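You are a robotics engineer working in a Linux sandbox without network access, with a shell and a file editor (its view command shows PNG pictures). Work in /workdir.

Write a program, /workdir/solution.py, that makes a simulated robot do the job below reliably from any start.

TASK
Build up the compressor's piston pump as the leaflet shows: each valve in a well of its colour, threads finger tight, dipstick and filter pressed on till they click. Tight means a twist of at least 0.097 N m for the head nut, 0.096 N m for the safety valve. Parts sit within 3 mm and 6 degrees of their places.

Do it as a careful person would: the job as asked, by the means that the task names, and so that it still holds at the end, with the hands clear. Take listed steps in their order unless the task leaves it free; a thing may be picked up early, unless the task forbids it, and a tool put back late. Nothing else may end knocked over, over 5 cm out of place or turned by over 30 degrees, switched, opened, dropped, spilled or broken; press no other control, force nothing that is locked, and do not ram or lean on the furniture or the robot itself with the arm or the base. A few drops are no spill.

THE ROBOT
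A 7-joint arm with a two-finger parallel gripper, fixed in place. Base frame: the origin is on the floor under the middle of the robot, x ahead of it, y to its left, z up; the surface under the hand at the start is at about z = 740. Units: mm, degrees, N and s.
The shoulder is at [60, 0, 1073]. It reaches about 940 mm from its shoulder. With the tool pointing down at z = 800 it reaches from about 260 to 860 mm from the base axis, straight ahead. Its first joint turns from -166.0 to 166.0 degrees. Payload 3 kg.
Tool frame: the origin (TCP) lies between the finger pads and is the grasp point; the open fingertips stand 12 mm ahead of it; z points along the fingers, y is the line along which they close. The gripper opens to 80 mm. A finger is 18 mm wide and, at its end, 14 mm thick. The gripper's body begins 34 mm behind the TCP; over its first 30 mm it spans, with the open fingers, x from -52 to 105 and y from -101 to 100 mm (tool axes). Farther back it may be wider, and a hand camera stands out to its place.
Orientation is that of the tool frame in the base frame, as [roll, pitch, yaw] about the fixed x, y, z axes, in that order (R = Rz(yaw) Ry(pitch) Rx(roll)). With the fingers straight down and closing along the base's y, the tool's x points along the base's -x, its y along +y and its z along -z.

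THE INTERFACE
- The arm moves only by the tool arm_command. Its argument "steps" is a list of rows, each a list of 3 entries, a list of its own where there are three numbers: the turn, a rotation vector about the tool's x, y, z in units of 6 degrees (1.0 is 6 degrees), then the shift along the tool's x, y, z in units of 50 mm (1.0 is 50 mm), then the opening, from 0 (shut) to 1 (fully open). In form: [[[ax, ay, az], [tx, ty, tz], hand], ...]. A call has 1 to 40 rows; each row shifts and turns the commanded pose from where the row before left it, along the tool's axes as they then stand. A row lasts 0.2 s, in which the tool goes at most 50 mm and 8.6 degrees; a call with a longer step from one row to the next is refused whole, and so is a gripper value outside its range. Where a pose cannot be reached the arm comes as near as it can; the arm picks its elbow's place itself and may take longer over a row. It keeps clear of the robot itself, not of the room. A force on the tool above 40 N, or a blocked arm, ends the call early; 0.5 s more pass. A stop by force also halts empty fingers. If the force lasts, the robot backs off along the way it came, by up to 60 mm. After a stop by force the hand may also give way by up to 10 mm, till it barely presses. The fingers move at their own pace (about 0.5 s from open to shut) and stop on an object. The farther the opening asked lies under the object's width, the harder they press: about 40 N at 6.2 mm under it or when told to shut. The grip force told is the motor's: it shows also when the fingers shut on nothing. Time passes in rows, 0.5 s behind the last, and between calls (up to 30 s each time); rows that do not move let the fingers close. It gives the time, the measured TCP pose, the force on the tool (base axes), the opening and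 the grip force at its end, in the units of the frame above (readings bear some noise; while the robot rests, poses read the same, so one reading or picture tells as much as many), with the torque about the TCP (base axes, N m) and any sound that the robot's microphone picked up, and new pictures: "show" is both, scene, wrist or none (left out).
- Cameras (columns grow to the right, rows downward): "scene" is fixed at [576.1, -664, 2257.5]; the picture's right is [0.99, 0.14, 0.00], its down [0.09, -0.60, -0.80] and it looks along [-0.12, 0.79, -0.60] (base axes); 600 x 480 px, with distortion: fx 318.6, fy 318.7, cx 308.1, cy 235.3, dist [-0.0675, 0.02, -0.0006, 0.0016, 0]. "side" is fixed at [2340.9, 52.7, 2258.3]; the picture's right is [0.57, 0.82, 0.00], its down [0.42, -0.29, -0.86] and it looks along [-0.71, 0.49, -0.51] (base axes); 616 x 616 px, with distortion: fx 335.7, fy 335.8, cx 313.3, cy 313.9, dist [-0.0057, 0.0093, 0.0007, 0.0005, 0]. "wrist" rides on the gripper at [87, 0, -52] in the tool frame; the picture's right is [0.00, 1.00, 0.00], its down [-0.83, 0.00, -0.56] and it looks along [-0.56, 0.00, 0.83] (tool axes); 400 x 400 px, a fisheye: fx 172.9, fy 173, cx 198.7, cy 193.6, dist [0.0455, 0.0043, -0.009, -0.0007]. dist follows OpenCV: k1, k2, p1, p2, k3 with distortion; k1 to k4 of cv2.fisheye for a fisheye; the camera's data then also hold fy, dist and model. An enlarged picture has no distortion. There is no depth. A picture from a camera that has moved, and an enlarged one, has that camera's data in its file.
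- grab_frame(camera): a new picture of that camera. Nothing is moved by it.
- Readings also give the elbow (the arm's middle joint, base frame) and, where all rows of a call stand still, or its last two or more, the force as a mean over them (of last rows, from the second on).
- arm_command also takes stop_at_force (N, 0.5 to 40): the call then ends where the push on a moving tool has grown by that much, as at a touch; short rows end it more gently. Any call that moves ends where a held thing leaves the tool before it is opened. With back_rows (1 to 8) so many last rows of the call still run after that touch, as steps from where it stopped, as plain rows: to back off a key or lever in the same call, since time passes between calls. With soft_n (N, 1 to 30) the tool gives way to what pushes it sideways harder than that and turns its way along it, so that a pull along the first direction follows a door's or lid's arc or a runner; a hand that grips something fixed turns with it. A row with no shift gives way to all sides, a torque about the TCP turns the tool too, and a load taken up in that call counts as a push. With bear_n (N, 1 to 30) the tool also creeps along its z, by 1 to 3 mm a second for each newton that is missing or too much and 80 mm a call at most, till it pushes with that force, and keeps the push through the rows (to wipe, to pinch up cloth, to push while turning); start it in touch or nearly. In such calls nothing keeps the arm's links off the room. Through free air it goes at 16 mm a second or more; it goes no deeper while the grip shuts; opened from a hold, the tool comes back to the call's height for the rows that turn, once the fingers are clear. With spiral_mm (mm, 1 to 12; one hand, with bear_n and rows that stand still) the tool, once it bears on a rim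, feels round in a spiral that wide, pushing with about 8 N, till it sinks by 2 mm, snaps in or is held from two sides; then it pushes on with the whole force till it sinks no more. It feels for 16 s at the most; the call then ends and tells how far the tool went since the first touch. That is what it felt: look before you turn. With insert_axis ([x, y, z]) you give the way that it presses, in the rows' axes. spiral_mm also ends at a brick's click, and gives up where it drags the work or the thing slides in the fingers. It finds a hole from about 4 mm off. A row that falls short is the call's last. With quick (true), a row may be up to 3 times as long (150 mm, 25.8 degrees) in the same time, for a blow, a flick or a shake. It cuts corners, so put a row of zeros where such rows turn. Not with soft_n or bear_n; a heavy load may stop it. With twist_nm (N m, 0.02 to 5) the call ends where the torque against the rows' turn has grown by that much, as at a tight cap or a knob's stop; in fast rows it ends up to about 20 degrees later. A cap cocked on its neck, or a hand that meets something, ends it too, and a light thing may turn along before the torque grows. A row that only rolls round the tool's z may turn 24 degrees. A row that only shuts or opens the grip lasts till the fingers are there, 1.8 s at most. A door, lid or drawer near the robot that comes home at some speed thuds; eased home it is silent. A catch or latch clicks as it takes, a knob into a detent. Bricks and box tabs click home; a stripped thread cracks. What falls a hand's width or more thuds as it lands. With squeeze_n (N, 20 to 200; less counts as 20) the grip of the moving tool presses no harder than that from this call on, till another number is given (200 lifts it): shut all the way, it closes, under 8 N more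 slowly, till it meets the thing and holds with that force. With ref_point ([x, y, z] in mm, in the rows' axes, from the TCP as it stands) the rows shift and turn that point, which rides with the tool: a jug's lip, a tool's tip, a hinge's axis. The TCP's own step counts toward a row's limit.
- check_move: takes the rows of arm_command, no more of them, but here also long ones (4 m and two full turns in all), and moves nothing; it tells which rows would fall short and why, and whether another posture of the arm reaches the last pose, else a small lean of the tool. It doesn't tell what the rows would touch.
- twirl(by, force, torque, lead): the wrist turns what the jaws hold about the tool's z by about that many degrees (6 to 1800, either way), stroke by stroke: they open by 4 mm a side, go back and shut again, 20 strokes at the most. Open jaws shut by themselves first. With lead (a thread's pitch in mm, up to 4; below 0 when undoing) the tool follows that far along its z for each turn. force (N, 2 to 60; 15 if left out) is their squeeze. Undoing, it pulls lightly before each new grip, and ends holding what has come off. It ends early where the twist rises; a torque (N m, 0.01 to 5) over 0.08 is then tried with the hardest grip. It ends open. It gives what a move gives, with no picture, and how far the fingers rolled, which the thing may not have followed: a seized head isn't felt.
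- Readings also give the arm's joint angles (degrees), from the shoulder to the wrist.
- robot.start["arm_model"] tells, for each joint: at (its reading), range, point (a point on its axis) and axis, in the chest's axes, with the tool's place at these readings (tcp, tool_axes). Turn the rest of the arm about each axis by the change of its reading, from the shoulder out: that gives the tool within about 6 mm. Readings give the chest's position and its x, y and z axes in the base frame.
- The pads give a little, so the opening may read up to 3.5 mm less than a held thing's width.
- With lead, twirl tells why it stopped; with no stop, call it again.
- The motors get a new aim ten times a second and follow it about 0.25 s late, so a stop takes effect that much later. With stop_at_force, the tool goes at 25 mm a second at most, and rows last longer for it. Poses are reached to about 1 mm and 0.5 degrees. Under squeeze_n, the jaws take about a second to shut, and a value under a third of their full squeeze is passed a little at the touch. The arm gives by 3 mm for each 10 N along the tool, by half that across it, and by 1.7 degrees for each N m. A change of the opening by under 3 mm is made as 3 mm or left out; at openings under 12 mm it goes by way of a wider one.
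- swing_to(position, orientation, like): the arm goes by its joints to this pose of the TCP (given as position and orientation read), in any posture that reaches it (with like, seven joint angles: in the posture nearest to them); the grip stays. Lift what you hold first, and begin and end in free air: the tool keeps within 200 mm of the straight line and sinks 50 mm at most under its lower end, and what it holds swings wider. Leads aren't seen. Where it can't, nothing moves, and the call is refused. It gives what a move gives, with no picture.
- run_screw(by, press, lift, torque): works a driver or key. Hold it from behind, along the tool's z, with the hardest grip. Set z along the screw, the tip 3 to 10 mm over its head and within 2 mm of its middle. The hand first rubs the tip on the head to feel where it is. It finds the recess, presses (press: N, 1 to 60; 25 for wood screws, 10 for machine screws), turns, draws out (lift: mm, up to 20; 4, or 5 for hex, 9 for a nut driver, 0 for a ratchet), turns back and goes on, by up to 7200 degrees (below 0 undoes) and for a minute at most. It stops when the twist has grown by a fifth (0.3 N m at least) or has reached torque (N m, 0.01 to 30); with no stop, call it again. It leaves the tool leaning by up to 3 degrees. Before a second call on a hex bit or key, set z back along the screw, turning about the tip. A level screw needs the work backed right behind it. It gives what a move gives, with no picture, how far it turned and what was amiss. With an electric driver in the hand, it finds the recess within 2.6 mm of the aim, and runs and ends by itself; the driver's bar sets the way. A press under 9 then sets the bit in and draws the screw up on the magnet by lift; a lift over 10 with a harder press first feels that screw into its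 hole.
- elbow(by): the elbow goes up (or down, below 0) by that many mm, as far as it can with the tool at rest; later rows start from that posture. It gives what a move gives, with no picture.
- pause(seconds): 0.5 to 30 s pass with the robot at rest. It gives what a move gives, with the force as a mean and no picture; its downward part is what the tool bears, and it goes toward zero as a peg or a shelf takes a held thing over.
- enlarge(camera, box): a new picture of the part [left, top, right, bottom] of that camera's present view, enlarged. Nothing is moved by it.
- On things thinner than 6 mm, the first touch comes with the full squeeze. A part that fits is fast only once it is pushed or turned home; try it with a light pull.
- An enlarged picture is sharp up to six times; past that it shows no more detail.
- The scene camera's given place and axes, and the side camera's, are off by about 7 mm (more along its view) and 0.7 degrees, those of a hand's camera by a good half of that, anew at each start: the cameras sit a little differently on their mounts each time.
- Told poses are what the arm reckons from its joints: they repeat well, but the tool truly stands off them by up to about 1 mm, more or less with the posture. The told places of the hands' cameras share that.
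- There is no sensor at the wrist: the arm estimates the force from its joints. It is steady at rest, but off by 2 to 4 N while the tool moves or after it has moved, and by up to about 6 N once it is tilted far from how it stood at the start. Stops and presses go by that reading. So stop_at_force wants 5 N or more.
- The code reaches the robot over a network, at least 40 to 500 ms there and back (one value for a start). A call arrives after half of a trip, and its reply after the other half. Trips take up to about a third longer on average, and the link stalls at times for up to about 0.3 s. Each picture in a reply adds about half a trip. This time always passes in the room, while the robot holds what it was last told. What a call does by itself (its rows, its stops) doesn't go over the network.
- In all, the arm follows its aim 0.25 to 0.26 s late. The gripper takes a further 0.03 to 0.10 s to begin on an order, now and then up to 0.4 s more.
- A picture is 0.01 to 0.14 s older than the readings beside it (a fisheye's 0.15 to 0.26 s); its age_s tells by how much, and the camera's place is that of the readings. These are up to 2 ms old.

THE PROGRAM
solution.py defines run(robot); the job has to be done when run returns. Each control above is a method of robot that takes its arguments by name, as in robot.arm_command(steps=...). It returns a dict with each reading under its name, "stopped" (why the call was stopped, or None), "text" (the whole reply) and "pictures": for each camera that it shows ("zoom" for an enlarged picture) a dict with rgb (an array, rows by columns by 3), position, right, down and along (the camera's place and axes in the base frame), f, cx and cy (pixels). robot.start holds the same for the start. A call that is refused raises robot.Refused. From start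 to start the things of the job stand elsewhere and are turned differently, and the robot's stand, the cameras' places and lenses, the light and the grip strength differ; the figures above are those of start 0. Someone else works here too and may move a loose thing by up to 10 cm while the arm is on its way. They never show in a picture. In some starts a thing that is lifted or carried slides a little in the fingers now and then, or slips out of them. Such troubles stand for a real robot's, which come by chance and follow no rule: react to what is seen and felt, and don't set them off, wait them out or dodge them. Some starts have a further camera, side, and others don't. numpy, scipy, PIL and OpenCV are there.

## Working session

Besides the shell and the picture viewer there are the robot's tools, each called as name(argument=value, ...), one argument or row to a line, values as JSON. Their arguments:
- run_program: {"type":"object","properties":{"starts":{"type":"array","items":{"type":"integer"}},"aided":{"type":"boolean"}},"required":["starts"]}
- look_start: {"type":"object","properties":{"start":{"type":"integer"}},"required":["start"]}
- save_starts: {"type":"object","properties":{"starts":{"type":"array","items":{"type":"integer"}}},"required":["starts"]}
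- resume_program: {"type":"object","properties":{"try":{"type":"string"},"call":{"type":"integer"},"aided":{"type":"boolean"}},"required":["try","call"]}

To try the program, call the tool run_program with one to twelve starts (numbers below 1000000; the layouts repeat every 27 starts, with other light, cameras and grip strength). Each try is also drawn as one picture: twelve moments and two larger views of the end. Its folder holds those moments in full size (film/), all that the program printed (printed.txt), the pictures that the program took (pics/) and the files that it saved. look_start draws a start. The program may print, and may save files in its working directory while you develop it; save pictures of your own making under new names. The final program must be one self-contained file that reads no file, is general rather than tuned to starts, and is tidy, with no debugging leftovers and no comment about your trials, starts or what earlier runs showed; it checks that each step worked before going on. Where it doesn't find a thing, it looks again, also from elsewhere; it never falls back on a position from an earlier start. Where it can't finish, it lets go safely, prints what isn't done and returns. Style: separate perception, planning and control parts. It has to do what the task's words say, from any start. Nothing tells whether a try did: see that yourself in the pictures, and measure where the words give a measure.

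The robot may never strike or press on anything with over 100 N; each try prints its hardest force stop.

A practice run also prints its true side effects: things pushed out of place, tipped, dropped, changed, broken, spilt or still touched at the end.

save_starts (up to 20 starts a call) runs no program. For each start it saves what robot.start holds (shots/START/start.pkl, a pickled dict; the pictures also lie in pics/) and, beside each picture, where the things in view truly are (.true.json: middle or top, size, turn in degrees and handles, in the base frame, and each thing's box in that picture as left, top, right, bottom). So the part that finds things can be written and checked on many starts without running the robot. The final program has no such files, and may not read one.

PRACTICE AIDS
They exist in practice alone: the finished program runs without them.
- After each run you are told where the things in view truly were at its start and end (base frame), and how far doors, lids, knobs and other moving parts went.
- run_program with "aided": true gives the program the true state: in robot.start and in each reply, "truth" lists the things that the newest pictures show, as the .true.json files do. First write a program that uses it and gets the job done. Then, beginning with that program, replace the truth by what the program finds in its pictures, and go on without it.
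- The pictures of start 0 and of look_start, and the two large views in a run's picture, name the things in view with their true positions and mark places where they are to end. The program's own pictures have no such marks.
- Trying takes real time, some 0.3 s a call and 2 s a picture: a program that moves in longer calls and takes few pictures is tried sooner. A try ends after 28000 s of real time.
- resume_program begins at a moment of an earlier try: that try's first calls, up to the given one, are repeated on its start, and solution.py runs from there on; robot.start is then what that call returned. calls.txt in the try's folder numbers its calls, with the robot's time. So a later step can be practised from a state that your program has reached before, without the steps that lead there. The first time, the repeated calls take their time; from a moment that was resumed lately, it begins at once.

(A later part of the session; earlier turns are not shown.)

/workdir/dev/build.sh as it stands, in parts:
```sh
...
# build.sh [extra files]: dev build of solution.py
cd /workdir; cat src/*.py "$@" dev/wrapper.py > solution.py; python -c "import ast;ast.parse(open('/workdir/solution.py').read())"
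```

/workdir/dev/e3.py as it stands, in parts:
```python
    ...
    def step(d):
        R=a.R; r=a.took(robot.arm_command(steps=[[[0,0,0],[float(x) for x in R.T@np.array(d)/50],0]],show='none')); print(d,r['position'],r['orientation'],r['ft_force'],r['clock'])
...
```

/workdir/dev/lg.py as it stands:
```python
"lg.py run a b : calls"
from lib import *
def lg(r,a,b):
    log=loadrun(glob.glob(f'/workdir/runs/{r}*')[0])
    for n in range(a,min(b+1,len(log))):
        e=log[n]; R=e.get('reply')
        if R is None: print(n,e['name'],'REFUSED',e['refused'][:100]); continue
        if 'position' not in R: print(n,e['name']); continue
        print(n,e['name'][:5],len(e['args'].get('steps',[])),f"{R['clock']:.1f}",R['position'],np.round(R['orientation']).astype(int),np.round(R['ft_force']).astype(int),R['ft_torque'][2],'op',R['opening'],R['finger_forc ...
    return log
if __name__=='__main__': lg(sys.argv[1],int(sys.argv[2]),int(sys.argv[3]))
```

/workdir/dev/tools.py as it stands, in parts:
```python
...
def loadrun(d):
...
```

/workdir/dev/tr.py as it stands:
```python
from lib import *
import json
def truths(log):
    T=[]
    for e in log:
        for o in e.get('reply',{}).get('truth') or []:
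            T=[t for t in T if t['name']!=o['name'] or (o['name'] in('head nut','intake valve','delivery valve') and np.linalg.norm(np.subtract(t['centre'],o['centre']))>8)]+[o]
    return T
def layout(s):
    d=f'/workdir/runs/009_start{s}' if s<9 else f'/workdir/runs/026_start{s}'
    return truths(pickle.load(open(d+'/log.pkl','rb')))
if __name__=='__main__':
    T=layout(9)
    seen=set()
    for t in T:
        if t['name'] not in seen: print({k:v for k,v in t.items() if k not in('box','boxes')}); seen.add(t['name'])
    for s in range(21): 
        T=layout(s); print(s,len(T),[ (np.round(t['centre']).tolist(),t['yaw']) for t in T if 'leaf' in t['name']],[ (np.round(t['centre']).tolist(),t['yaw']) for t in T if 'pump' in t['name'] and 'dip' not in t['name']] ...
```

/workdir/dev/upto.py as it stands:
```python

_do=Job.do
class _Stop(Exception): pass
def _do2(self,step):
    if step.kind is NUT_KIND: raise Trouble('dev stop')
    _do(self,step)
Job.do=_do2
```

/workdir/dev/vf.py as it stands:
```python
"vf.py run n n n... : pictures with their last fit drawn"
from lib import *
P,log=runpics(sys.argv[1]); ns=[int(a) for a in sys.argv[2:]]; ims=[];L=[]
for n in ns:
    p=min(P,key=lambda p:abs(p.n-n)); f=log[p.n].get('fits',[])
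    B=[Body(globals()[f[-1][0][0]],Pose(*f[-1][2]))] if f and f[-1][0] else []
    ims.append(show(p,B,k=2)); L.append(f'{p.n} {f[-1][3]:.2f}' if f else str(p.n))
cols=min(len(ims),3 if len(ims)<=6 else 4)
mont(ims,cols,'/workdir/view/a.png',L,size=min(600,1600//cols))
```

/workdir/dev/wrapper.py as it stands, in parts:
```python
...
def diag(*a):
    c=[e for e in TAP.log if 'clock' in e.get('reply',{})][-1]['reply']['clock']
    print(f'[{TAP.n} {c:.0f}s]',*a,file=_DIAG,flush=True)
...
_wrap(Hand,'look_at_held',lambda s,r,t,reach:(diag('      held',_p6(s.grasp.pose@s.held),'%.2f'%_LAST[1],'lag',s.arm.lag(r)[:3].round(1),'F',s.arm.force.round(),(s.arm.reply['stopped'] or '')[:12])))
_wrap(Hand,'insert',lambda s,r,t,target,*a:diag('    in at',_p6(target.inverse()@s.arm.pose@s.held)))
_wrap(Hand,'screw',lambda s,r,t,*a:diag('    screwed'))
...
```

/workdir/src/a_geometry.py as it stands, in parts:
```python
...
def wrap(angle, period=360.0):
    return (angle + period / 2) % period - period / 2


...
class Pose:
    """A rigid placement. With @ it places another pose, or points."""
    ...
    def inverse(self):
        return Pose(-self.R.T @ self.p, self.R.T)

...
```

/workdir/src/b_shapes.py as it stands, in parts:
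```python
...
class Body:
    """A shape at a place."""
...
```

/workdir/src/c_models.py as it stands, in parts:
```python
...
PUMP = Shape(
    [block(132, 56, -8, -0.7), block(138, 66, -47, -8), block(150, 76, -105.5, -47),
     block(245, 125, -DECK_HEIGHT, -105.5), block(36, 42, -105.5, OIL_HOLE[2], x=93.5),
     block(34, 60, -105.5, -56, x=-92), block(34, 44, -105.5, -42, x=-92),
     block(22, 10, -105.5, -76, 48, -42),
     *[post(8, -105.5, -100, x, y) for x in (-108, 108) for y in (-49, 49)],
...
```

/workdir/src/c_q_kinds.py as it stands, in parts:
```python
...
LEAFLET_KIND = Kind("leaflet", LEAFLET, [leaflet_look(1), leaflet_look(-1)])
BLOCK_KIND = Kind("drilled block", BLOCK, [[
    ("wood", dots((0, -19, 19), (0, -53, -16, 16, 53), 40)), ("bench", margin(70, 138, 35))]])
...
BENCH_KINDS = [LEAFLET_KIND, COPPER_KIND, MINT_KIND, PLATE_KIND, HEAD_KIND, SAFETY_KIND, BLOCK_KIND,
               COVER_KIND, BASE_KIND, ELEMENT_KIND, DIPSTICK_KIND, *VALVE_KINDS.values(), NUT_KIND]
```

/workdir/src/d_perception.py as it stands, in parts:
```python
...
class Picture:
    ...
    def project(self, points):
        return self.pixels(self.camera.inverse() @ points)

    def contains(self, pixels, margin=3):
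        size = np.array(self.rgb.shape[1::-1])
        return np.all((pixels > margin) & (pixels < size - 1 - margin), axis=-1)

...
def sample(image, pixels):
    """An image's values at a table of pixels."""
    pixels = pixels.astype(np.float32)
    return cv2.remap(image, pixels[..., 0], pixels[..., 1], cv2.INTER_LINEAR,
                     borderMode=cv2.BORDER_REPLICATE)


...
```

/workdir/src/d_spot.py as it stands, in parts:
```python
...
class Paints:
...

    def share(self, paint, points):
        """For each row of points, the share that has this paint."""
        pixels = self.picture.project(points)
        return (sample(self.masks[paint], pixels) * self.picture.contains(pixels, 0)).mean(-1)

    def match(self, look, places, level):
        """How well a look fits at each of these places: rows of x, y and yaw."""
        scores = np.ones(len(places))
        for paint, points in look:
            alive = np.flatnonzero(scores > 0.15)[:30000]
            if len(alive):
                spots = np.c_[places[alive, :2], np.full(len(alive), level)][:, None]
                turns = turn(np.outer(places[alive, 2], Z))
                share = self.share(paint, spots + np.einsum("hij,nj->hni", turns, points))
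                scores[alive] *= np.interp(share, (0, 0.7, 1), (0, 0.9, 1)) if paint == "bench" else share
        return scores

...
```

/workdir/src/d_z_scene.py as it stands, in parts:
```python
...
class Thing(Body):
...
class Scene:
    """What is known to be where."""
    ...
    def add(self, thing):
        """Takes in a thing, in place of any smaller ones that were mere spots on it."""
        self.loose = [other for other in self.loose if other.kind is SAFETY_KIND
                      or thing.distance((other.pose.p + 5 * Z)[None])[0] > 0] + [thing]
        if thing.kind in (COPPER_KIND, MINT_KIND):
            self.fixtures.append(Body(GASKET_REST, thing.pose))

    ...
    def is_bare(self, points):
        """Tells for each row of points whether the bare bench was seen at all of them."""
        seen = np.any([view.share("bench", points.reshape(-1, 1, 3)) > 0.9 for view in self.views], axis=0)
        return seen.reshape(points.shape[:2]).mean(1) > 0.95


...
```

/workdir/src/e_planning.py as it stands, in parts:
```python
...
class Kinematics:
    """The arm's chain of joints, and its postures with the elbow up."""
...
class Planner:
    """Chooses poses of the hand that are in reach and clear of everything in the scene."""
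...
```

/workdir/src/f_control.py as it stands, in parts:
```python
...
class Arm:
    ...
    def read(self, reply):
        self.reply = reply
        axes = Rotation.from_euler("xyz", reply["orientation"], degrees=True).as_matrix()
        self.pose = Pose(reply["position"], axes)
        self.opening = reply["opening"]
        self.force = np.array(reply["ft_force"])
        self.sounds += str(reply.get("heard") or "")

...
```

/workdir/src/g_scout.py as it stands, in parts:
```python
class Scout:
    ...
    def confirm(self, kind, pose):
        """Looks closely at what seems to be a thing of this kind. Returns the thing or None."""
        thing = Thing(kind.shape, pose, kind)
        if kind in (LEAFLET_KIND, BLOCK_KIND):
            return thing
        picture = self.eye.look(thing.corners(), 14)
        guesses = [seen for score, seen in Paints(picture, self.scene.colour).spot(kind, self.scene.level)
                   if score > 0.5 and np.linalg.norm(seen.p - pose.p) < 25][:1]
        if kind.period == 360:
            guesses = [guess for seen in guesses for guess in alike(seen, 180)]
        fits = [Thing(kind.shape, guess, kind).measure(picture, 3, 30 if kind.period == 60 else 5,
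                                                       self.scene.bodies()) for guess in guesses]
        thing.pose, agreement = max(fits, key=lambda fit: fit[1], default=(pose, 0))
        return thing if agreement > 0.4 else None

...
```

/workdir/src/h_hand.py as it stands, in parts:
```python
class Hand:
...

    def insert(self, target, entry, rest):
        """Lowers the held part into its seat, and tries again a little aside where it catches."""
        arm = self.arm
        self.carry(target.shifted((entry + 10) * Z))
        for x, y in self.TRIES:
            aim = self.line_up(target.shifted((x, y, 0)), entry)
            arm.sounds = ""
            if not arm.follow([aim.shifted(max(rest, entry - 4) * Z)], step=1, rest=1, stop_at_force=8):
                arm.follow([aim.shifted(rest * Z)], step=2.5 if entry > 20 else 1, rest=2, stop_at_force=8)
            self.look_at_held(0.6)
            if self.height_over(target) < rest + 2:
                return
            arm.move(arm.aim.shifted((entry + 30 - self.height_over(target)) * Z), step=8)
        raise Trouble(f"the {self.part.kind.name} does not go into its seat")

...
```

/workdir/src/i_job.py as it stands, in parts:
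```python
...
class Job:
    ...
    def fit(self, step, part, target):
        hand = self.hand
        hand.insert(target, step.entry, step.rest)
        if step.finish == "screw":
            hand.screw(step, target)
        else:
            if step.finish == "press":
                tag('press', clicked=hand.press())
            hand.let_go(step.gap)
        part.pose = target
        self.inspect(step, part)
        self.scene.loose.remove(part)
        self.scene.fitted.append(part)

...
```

View /workdir/runs/031_start0/film.png

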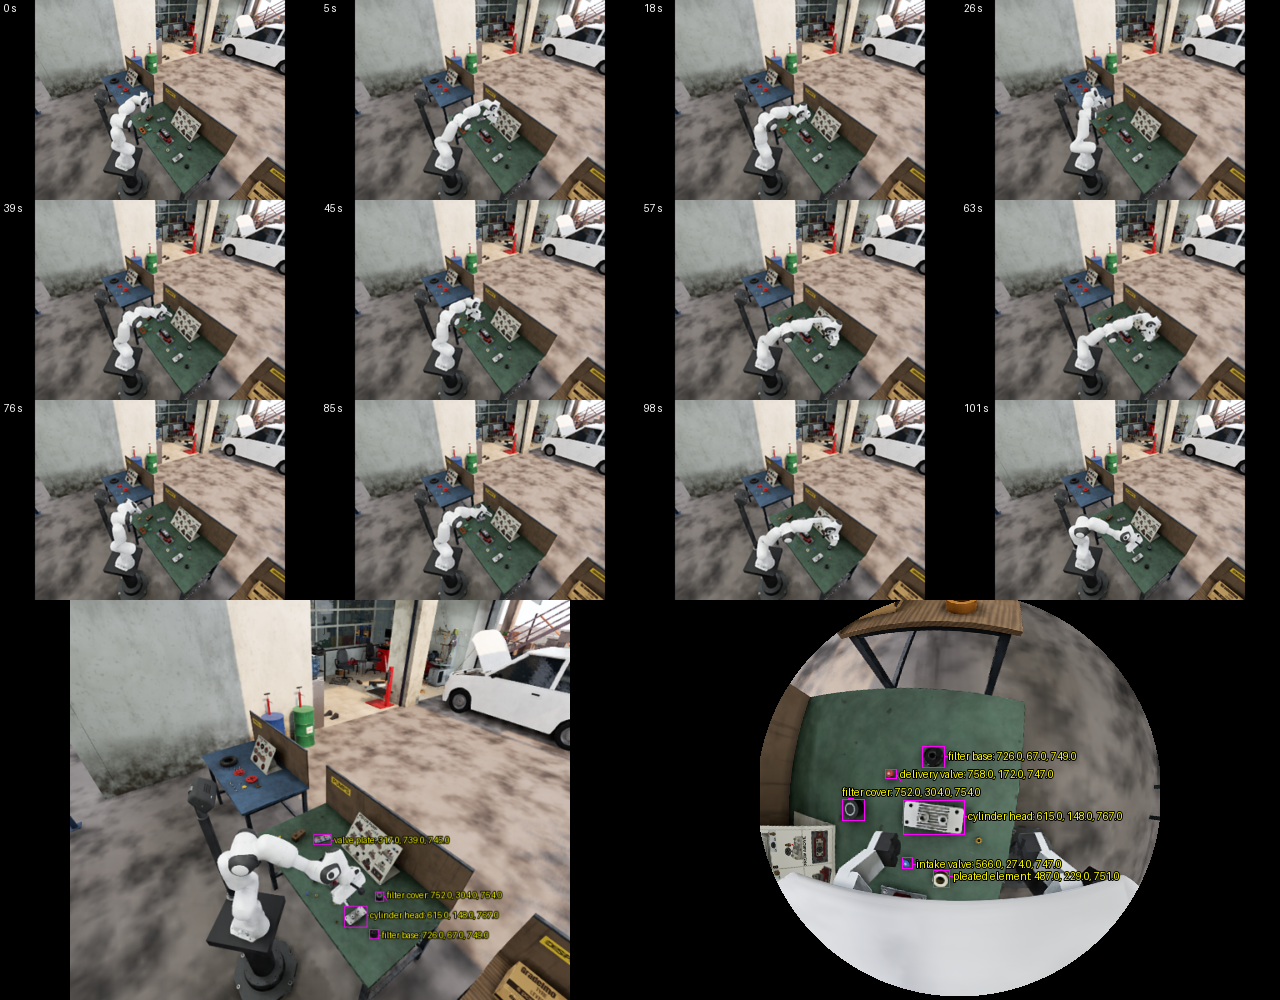

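```bash
cd /workdir/dev && cat det.py; cat > sc.py <<'EOF'
"sc.py run : the scene after the search against the truth"
from det import *
def scene_from(run,last=False):
    log=loadrun(glob.glob(f'/workdir/runs/{run}*')[0])
    tags=[kw for e in log for t,kw in e.get('tags',[]) if t=='scene']; d=tags[-1 if last else 0]
    sc=Scene(); sc.pump=Body(PUMP,Pose(*d['pump'])); sc.fixtures.append(sc.pump); sc.level=sc.pump.pose.p[2]-112
    K={k.name:k for k in BENCH_KINDS}
    for n,p,R in d['things']: sc.add(Thing(K[n].shape,Pose(p,R),K[n]))
    sc.is_bare=lambda pts:(lambda q:((abs(q[...,0])<590)&(q[...,1]>-230)&(q[...,1]<300)).all(1))(sc.pump.pose.inverse()@pts)
    return sc,Planner(Kinematics(log[0]['reply']),sc),log
if __name__=='__main__':
    sc,pl,log=scene_from(sys.argv[1])
    for t in sc.loose: print(t.kind.name,t.pose.p.round(1),round(t.pose.yaw))
    for t in truths(log): print('   T',t['name'],t['centre'],t['yaw'])
EOF
python sc.py 031_start0
```

```text
from tr import *
import time
KN={'copper gasket':COPPER_KIND,'head gasket':MINT_KIND,'valve plate':PLATE_KIND,'cylinder head':HEAD_KIND,'intake valve':VALVE_KINDS['blue'],'delivery valve':VALVE_KINDS['red'],'head nut':NUT_KIND,'safety valve':SAFETY_KIND,'pump dipstick':DIPSTICK_KIND,'filter base':BASE_KIND,'pleated element':ELEMENT_KIND,'filter cover':COVER_KIND,'drilled block':BLOCK_KIND,'leaflet':LEAFLET_KIND,'pump':PUMP_KIND}
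if __name__=='__main__':
  names=[n for n in KN if len(sys.argv)<2 or any(a in n for a in sys.argv[1:])]
  R={n:[] for n in names}; t0=time.time()
  for s in range(9,21):
    P,log=runpics(f'/workdir/runs/026_start{s}'); P=[p for p in P if 'survey' in p.tags]; T=truths(log); bench=bench_colour(P); PP=[Paints(p,bench) for p in P]
    for n in names:
        k=KN[n]; F=sorted([f for pp in PP for f in pp.spot(k,740)],key=lambda f:-f[0]); C=[]
        for sc,po in F:
            if all(np.linalg.norm(po.p-q.p)>(15 if k.count>1 else 40) for _,q in C): C.append((sc,po))
        good=C[:k.count]; nxt=C[k.count][0] if len(C)>k.count else 0
        tt=[t for t in T if t['name']==n]; off=np.array([0,96.5,0]) if n=='leaflet' else np.zeros(3)
        err=max([min([np.linalg.norm((po@off)[:2]-t['centre'][:2]) for _,po in good] or [999]) for t in tt] or [-1])
        ye=wrap(good[0][1].yaw-tt[0]['yaw'],180) if tt and good and k.period==360 else 0
        R[n].append(f"{min([g[0] for g in good] or [0])*(len(good)==k.count)*100:3.0f}/{nxt*100:2.0f} {err:3.0f}"+(f"{ye:+3.0f}" if k.period==360 else '   '))
  for n in names: print(f'{n[:10]:10}','|'.join(R[n]))
  print(time.time()-t0)
copper gasket [ 89.1 480.8 754.8] -46
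head gasket [157.9 547.7 754.6] -46
safety valve [117.3 703.5 771.2] 32
drilled block [133.3 730.6 740.2] -29
dipstick [-29.1 675.1 750.1] 62
red valve [259.7 480.8 739.2] 0
valve plate [317.3 739.1 739.8] -150
leaflet [602.4 852.  740.2] -131
blue valve [302.7 251.  739.2] 0
head nut [330.5 347.9 740.6] -18
cylinder head [614.6 148.3 739.8] -135
filter element [486.3 229.3 739.9] 0
blue valve [565.4 274.1 739.7] 0
head nut [508.5 100.3 740.9] 15
head nut [550.1 452.4 740.6] 34
filter cover [752.8 303.4 739.9] 0
red valve [759.2 171.4 740.4] 0
filter base [725.7  66.4 740.5] 0
   T gasket rest [122.0, 515.0, 747.0] -46.0
   T drilled block [131.0, 730.0, 760.0] -28.0
   T head nut [330.0, 349.0, 745.0] 162.0
   T head nut [362.0, 249.0, 745.0] -137.0
   T head nut [552.0, 453.0, 745.0] -147.0
   T leaflet [682.0, 608.0, 873.0] -47.0
   T copper gasket [88.0, 481.0, 755.0] -46.0
   T valve plate [317.0, 739.0, 745.0] -150.0
   T delivery valve [257.0, 482.0, 747.0] -173.0
   T delivery valve [758.0, 172.0, 747.0] 129.0
   T intake valve [566.0, 274.0, 747.0] -20.0
   T intake valve [302.0, 253.0, 747.0] 45.0
   T head gasket [157.0, 548.0, 755.0] -46.0
   T cylinder head [615.0, 148.0, 767.0] -135.0
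   T pleated element [487.0, 229.0, 751.0] 71.0
   T head nut [509.0, 100.0, 745.0] 14.0
   T pump dipstick [-29.0, 677.0, 750.0] 128.0
   T safety valve [117.0, 704.0, 793.0] -28.0
   T filter base [726.0, 67.0, 749.0] 106.0
   T filter cover [752.0, 304.0, 754.0] -50.0
```

```bash
cd /workdir/dev && python lg.py 031_start11 85 125; python - <<'EOF'
from lib import *
SC=pickle.load(open('/workdir/dev/scenes.pkl','rb'))
print([(s,round(Pose(*d['pump']).yaw),[round(Pose(p,R).yaw) for n,p,R in d['things'] if n=='leaflet']) for s,d in SC.items()])
EOF
```

```text
85 arm_c 11 123.8 [571.2, 351.4, 939.1] [-28 -89 -17] [-2 -2  1] -0.28 op 12.8 34.7  
86 arm_c 18 128.0 [571.1, 351.0, 864.3] [-28 -89 -17] [ 0 -1  2] -0.07 op 12.8 33.6  
87 enlarge
88 arm_c 4 129.8 [569.7, 350.5, 857.4] [-18 -89 -28] [-1 -1  0] -0.22 op 12.8 34.1  
89 enlarge
90 arm_c 10 132.9 [570.3, 350.3, 849.7] [ 29 -89 -75] [-2  0  0] -0.1 op 12.8 33.2  
91 arm_c 15 136.2 [569.0, 350.7, 824.2] [ 20 -89 -66] [-1 -2  0] -0.18 op 12.8 34.1  stopped in row 14: the force on the tool changed b
92 enlarge
93 arm_c 10 139.3 [569.3, 350.5, 884.6] [ 20 -89 -65] [ 0 -1  0] -0.11 op 12.8 33.8  
94 arm_c 6 141.1 [569.5, 351.1, 863.7] [ 52 -90 -98] [-2 -1  1] -0.18 op 12.8 34.6  
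95 enlarge
96 arm_c 4 142.9 [570.7, 350.1, 858.7] [  1 -89 -46] [-1  0  0] -0.05 op 12.8 33.8  
97 enlarge
98 arm_c 10 145.9 [570.2, 350.2, 850.8] [  1 -89 -46] [ 0 -2  0] -0.07 op 12.8 33.9  
99 arm_c 15 149.2 [569.7, 350.9, 824.3] [ -7 -89 -37] [-1 -3  0] -0.37 op 12.8 34.2  stopped in row 14: the force on the tool changed b
100 enlarge
101 arm_c 10 152.2 [569.5, 351.0, 884.7] [ -3 -89 -42] [-2 -1  2] -0.37 op 12.8 34.7  
102 arm_c 6 154.1 [570.5, 351.0, 864.6] [ 30 -89 -74] [-2  0  1] -0.18 op 12.8 33.8  
103 enlarge
104 arm_c 4 155.8 [570.9, 350.6, 857.0] [144 -90 171] [-3 -2 -1] -0.38 op 12.8 33.9  
105 enlarge
106 arm_c 9 158.6 [571.0, 350.4, 850.4] [-35 -90 -10] [ 0 -2  1] -0.09 op 12.8 34.1  
107 arm_c 15 161.9 [569.4, 351.2, 825.1] [-43 -90  -2] [-1 -2  2] -0.15 op 12.8 34.4  stopped in row 14: the force on the tool changed b
108 enlarge
109 arm_c 10 164.9 [570.3, 351.5, 884.4] [-30 -90 -14] [-1  0  0] -0.17 op 12.8 34.1  
110 arm_c 7 167.0 [569.8, 351.2, 864.1] [ 32 -90 -76] [ 0 -1  0] -0.11 op 12.8 34.1  
111 enlarge
112 arm_c 4 168.7 [570.0, 350.2, 857.6] [ 35 -90 -79] [-1 -2  0] -0.09 op 12.8 34.2  
113 enlarge
114 arm_c 10 171.7 [569.6, 350.2, 849.6] [-25 -90 -20] [0 0 1] 0.06 op 12.8 33.7  
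115 arm_c 15 175.3 [568.8, 350.9, 819.1] [-26 -89 -19] [-5  0  0] -0.15 op 12.8 34.2  
116 enlarge
117 arm_c 1 176.5 [568.6, 351.3, 818.3] [-28 -89 -17] [-5 -2  2] -0.12 op 12.8 33.5  
118 arm_c 1 177.3 [568.6, 351.1, 818.2] [-20 -89 -25] [-5 -1  3] -0.12 op 12.8 33.6  
119 arm_c 1 178.2 [568.6, 351.2, 818.1] [-22 -89 -23] [-7 -3  8] -0.12 op 12.8 34.0  
120 arm_c 1 179.0 [568.6, 351.2, 818.0] [-11 -89 -33] [-7 -2 10] -0.12 op 12.8 34.4  
121 arm_c 1 179.8 [568.1, 351.2, 816.9] [ -6 -89 -39] [-10  -3  14] -0.17 op 12.8 34.7 snap 
122 arm_c 4 181.3 [568.0, 351.2, 816.9] [ -6 -90 -39] [-7  2 -1] -0.08 op 12.8 33.8  
123 arm_c 3 183.1 [567.9, 351.2, 816.9] [  2 -90 -47] [-3  0  0] -0.14 op 23.7 0.1  
124 arm_c 7 185.2 [569.5, 350.8, 872.9] [  1 -90 -46] [ 0 -2 -1] -0.38 op 23.7 0.0  
125 enlarge
[(0, -45, [-47]), (1, -43, [-46]), (2, -45, []), (3, -45, [-53]), (4, -45, [-49]), (5, -47, [-43]), (6, -45, [-41]), (7, -45, [-42]), (8, -45, [-42]), (9, -45, [-45]), (10, -45, [-46]), (11, -45, [-44]), (12, -45, [-53]), (13, -47, [-44]), (14, -90, [-91]), (15, -45, [-48]), (16, -45, [-46]), (17, -45, [-42]), (18, -45, [-41]), (19, -45, [-47]), (20, -45, [-48])]
```

```bash
cd /workdir/dev && python vf.py 031_start11 89 92 100 108 113 116
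```

```text
(no output)
```

View /workdir/view/a.png

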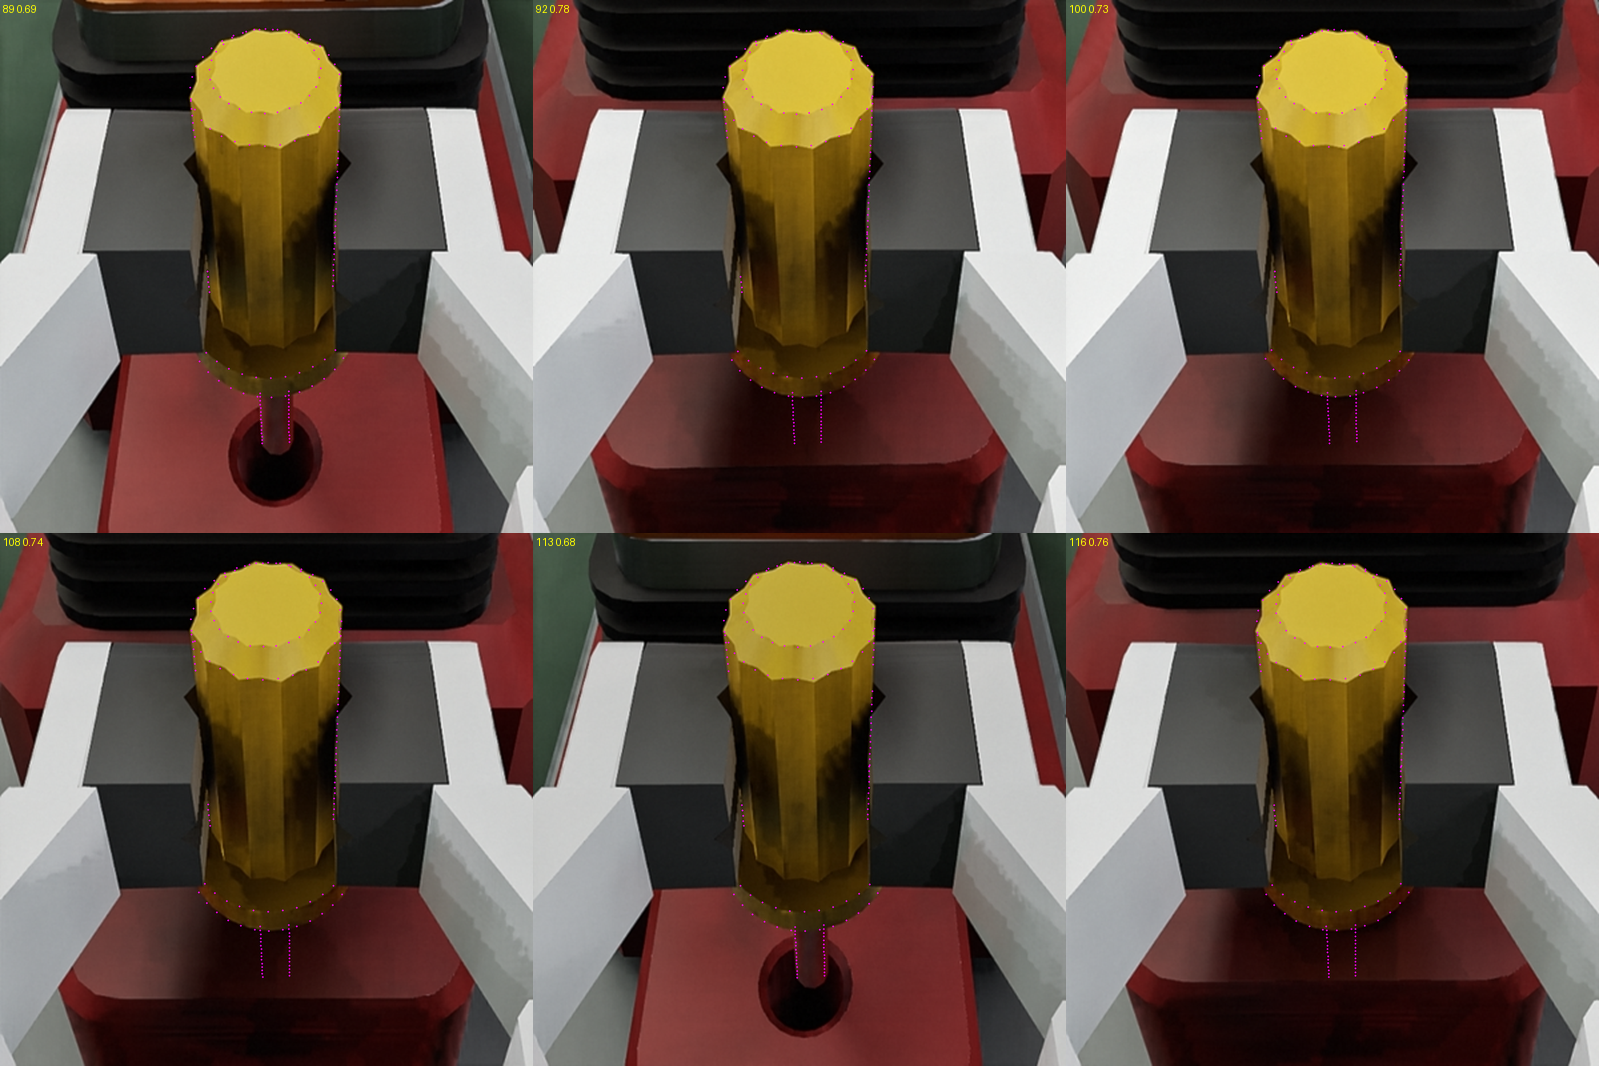

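```bash
cd /workdir && python - <<'EOF'
import sys; sys.path.insert(0,'dev')
from tools import loadrun
for s in (0,11,13):
    log=loadrun(f'/workdir/runs/031_start{s}'); r=[e['real'] for e in log if 'real' in e]; print(s,r[0]%1e4,r[-1]%1e4,r[-1]-r[0])
def sub(p,a,b):
    s=open(p).read(); assert s.count(a)==1,(p,a,s.count(a)); open(p,'w').write(s.replace(a,b))
sub('src/d_spot.py','''    def share(self, paint, points):
        """For each row of points, the share that has this paint."""
        pixels = self.picture.project(points)
        return (sample(self.masks[paint], pixels) * self.picture.contains(pixels, 0)).mean(-1)
''','''    def has(self, paint, points):
        """Tells for a table of points how far each has this paint, from 0 to 1."""
        pixels = self.picture.project(points)
        return sample(self.masks[paint], pixels) * self.picture.contains(pixels, 0)
''')
sub('src/d_spot.py','''share = self.share(paint, spots + np.einsum("hij,nj->hni", turns, points))''','''share = self.has(paint, spots + np.einsum("hij,nj->hni", turns, points)).mean(1)''')
sub('src/d_z_scene.py','''        seen = np.any([view.share("bench", points.reshape(-1, 1, 3)) > 0.9 for view in self.views], axis=0)
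        return seen.reshape(points.shape[:2]).mean(1) > 0.95
''','''        return np.any([view.has("bench", points) > 0.9 for view in self.views], axis=0).mean(1) > 0.95
''')
sub('src/g_scout.py','''        if kind in (LEAFLET_KIND, BLOCK_KIND):
            return thing
''','''        if kind is LEAFLET_KIND:
            return thing if abs(wrap(pose.yaw - self.scene.pump.pose.yaw)) < 20 else None
        if kind is BLOCK_KIND:
            return thing
''')
sub('src/h_hand.py','''    def insert(self, target, entry, rest):
        """Lowers the held part into its seat, and tries again a little aside where it catches."""
        arm = self.arm
''','''    def insert(self, step, target):
        """Lowers the held part into its seat, and tries again a little aside where it catches."""
        arm, entry, rest = self.arm, step.entry, step.rest
''')
sub('src/h_hand.py','''step=2.5 if entry > 20 else 1, rest=2, stop_at_force=8)''','''step=2.5 if entry > 20 else 1, rest=2,
                           stop_at_force=14 if step.finish == "press" else 8)''')
sub('src/i_job.py','hand.insert(target, step.entry, step.rest)','hand.insert(step, target)')
sub('dev/wrapper.py',"lambda s,r,t,target,*a:diag('    in at'","lambda s,r,t,step,target,*a:diag('    in at'")
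EOF
cat > dev/sub.py <<'EOF'
def sub(p,a,b):
    p='/workdir/'+p; s=open(p).read(); assert s.count(a)==1,(p,a,s.count(a)); open(p,'w').write(s.replace(a,b))
EOF
grep -n "share(" -r src dev/wrapper.py; dev/build.sh dev/upto.py
```

```text
0 8562.474732637405 8632.075354099274 69.60062146186829
11 8563.365995883942 8962.386412858963 399.02041697502136
13 8563.431013822556 8608.483661413193 45.05264759063721
```

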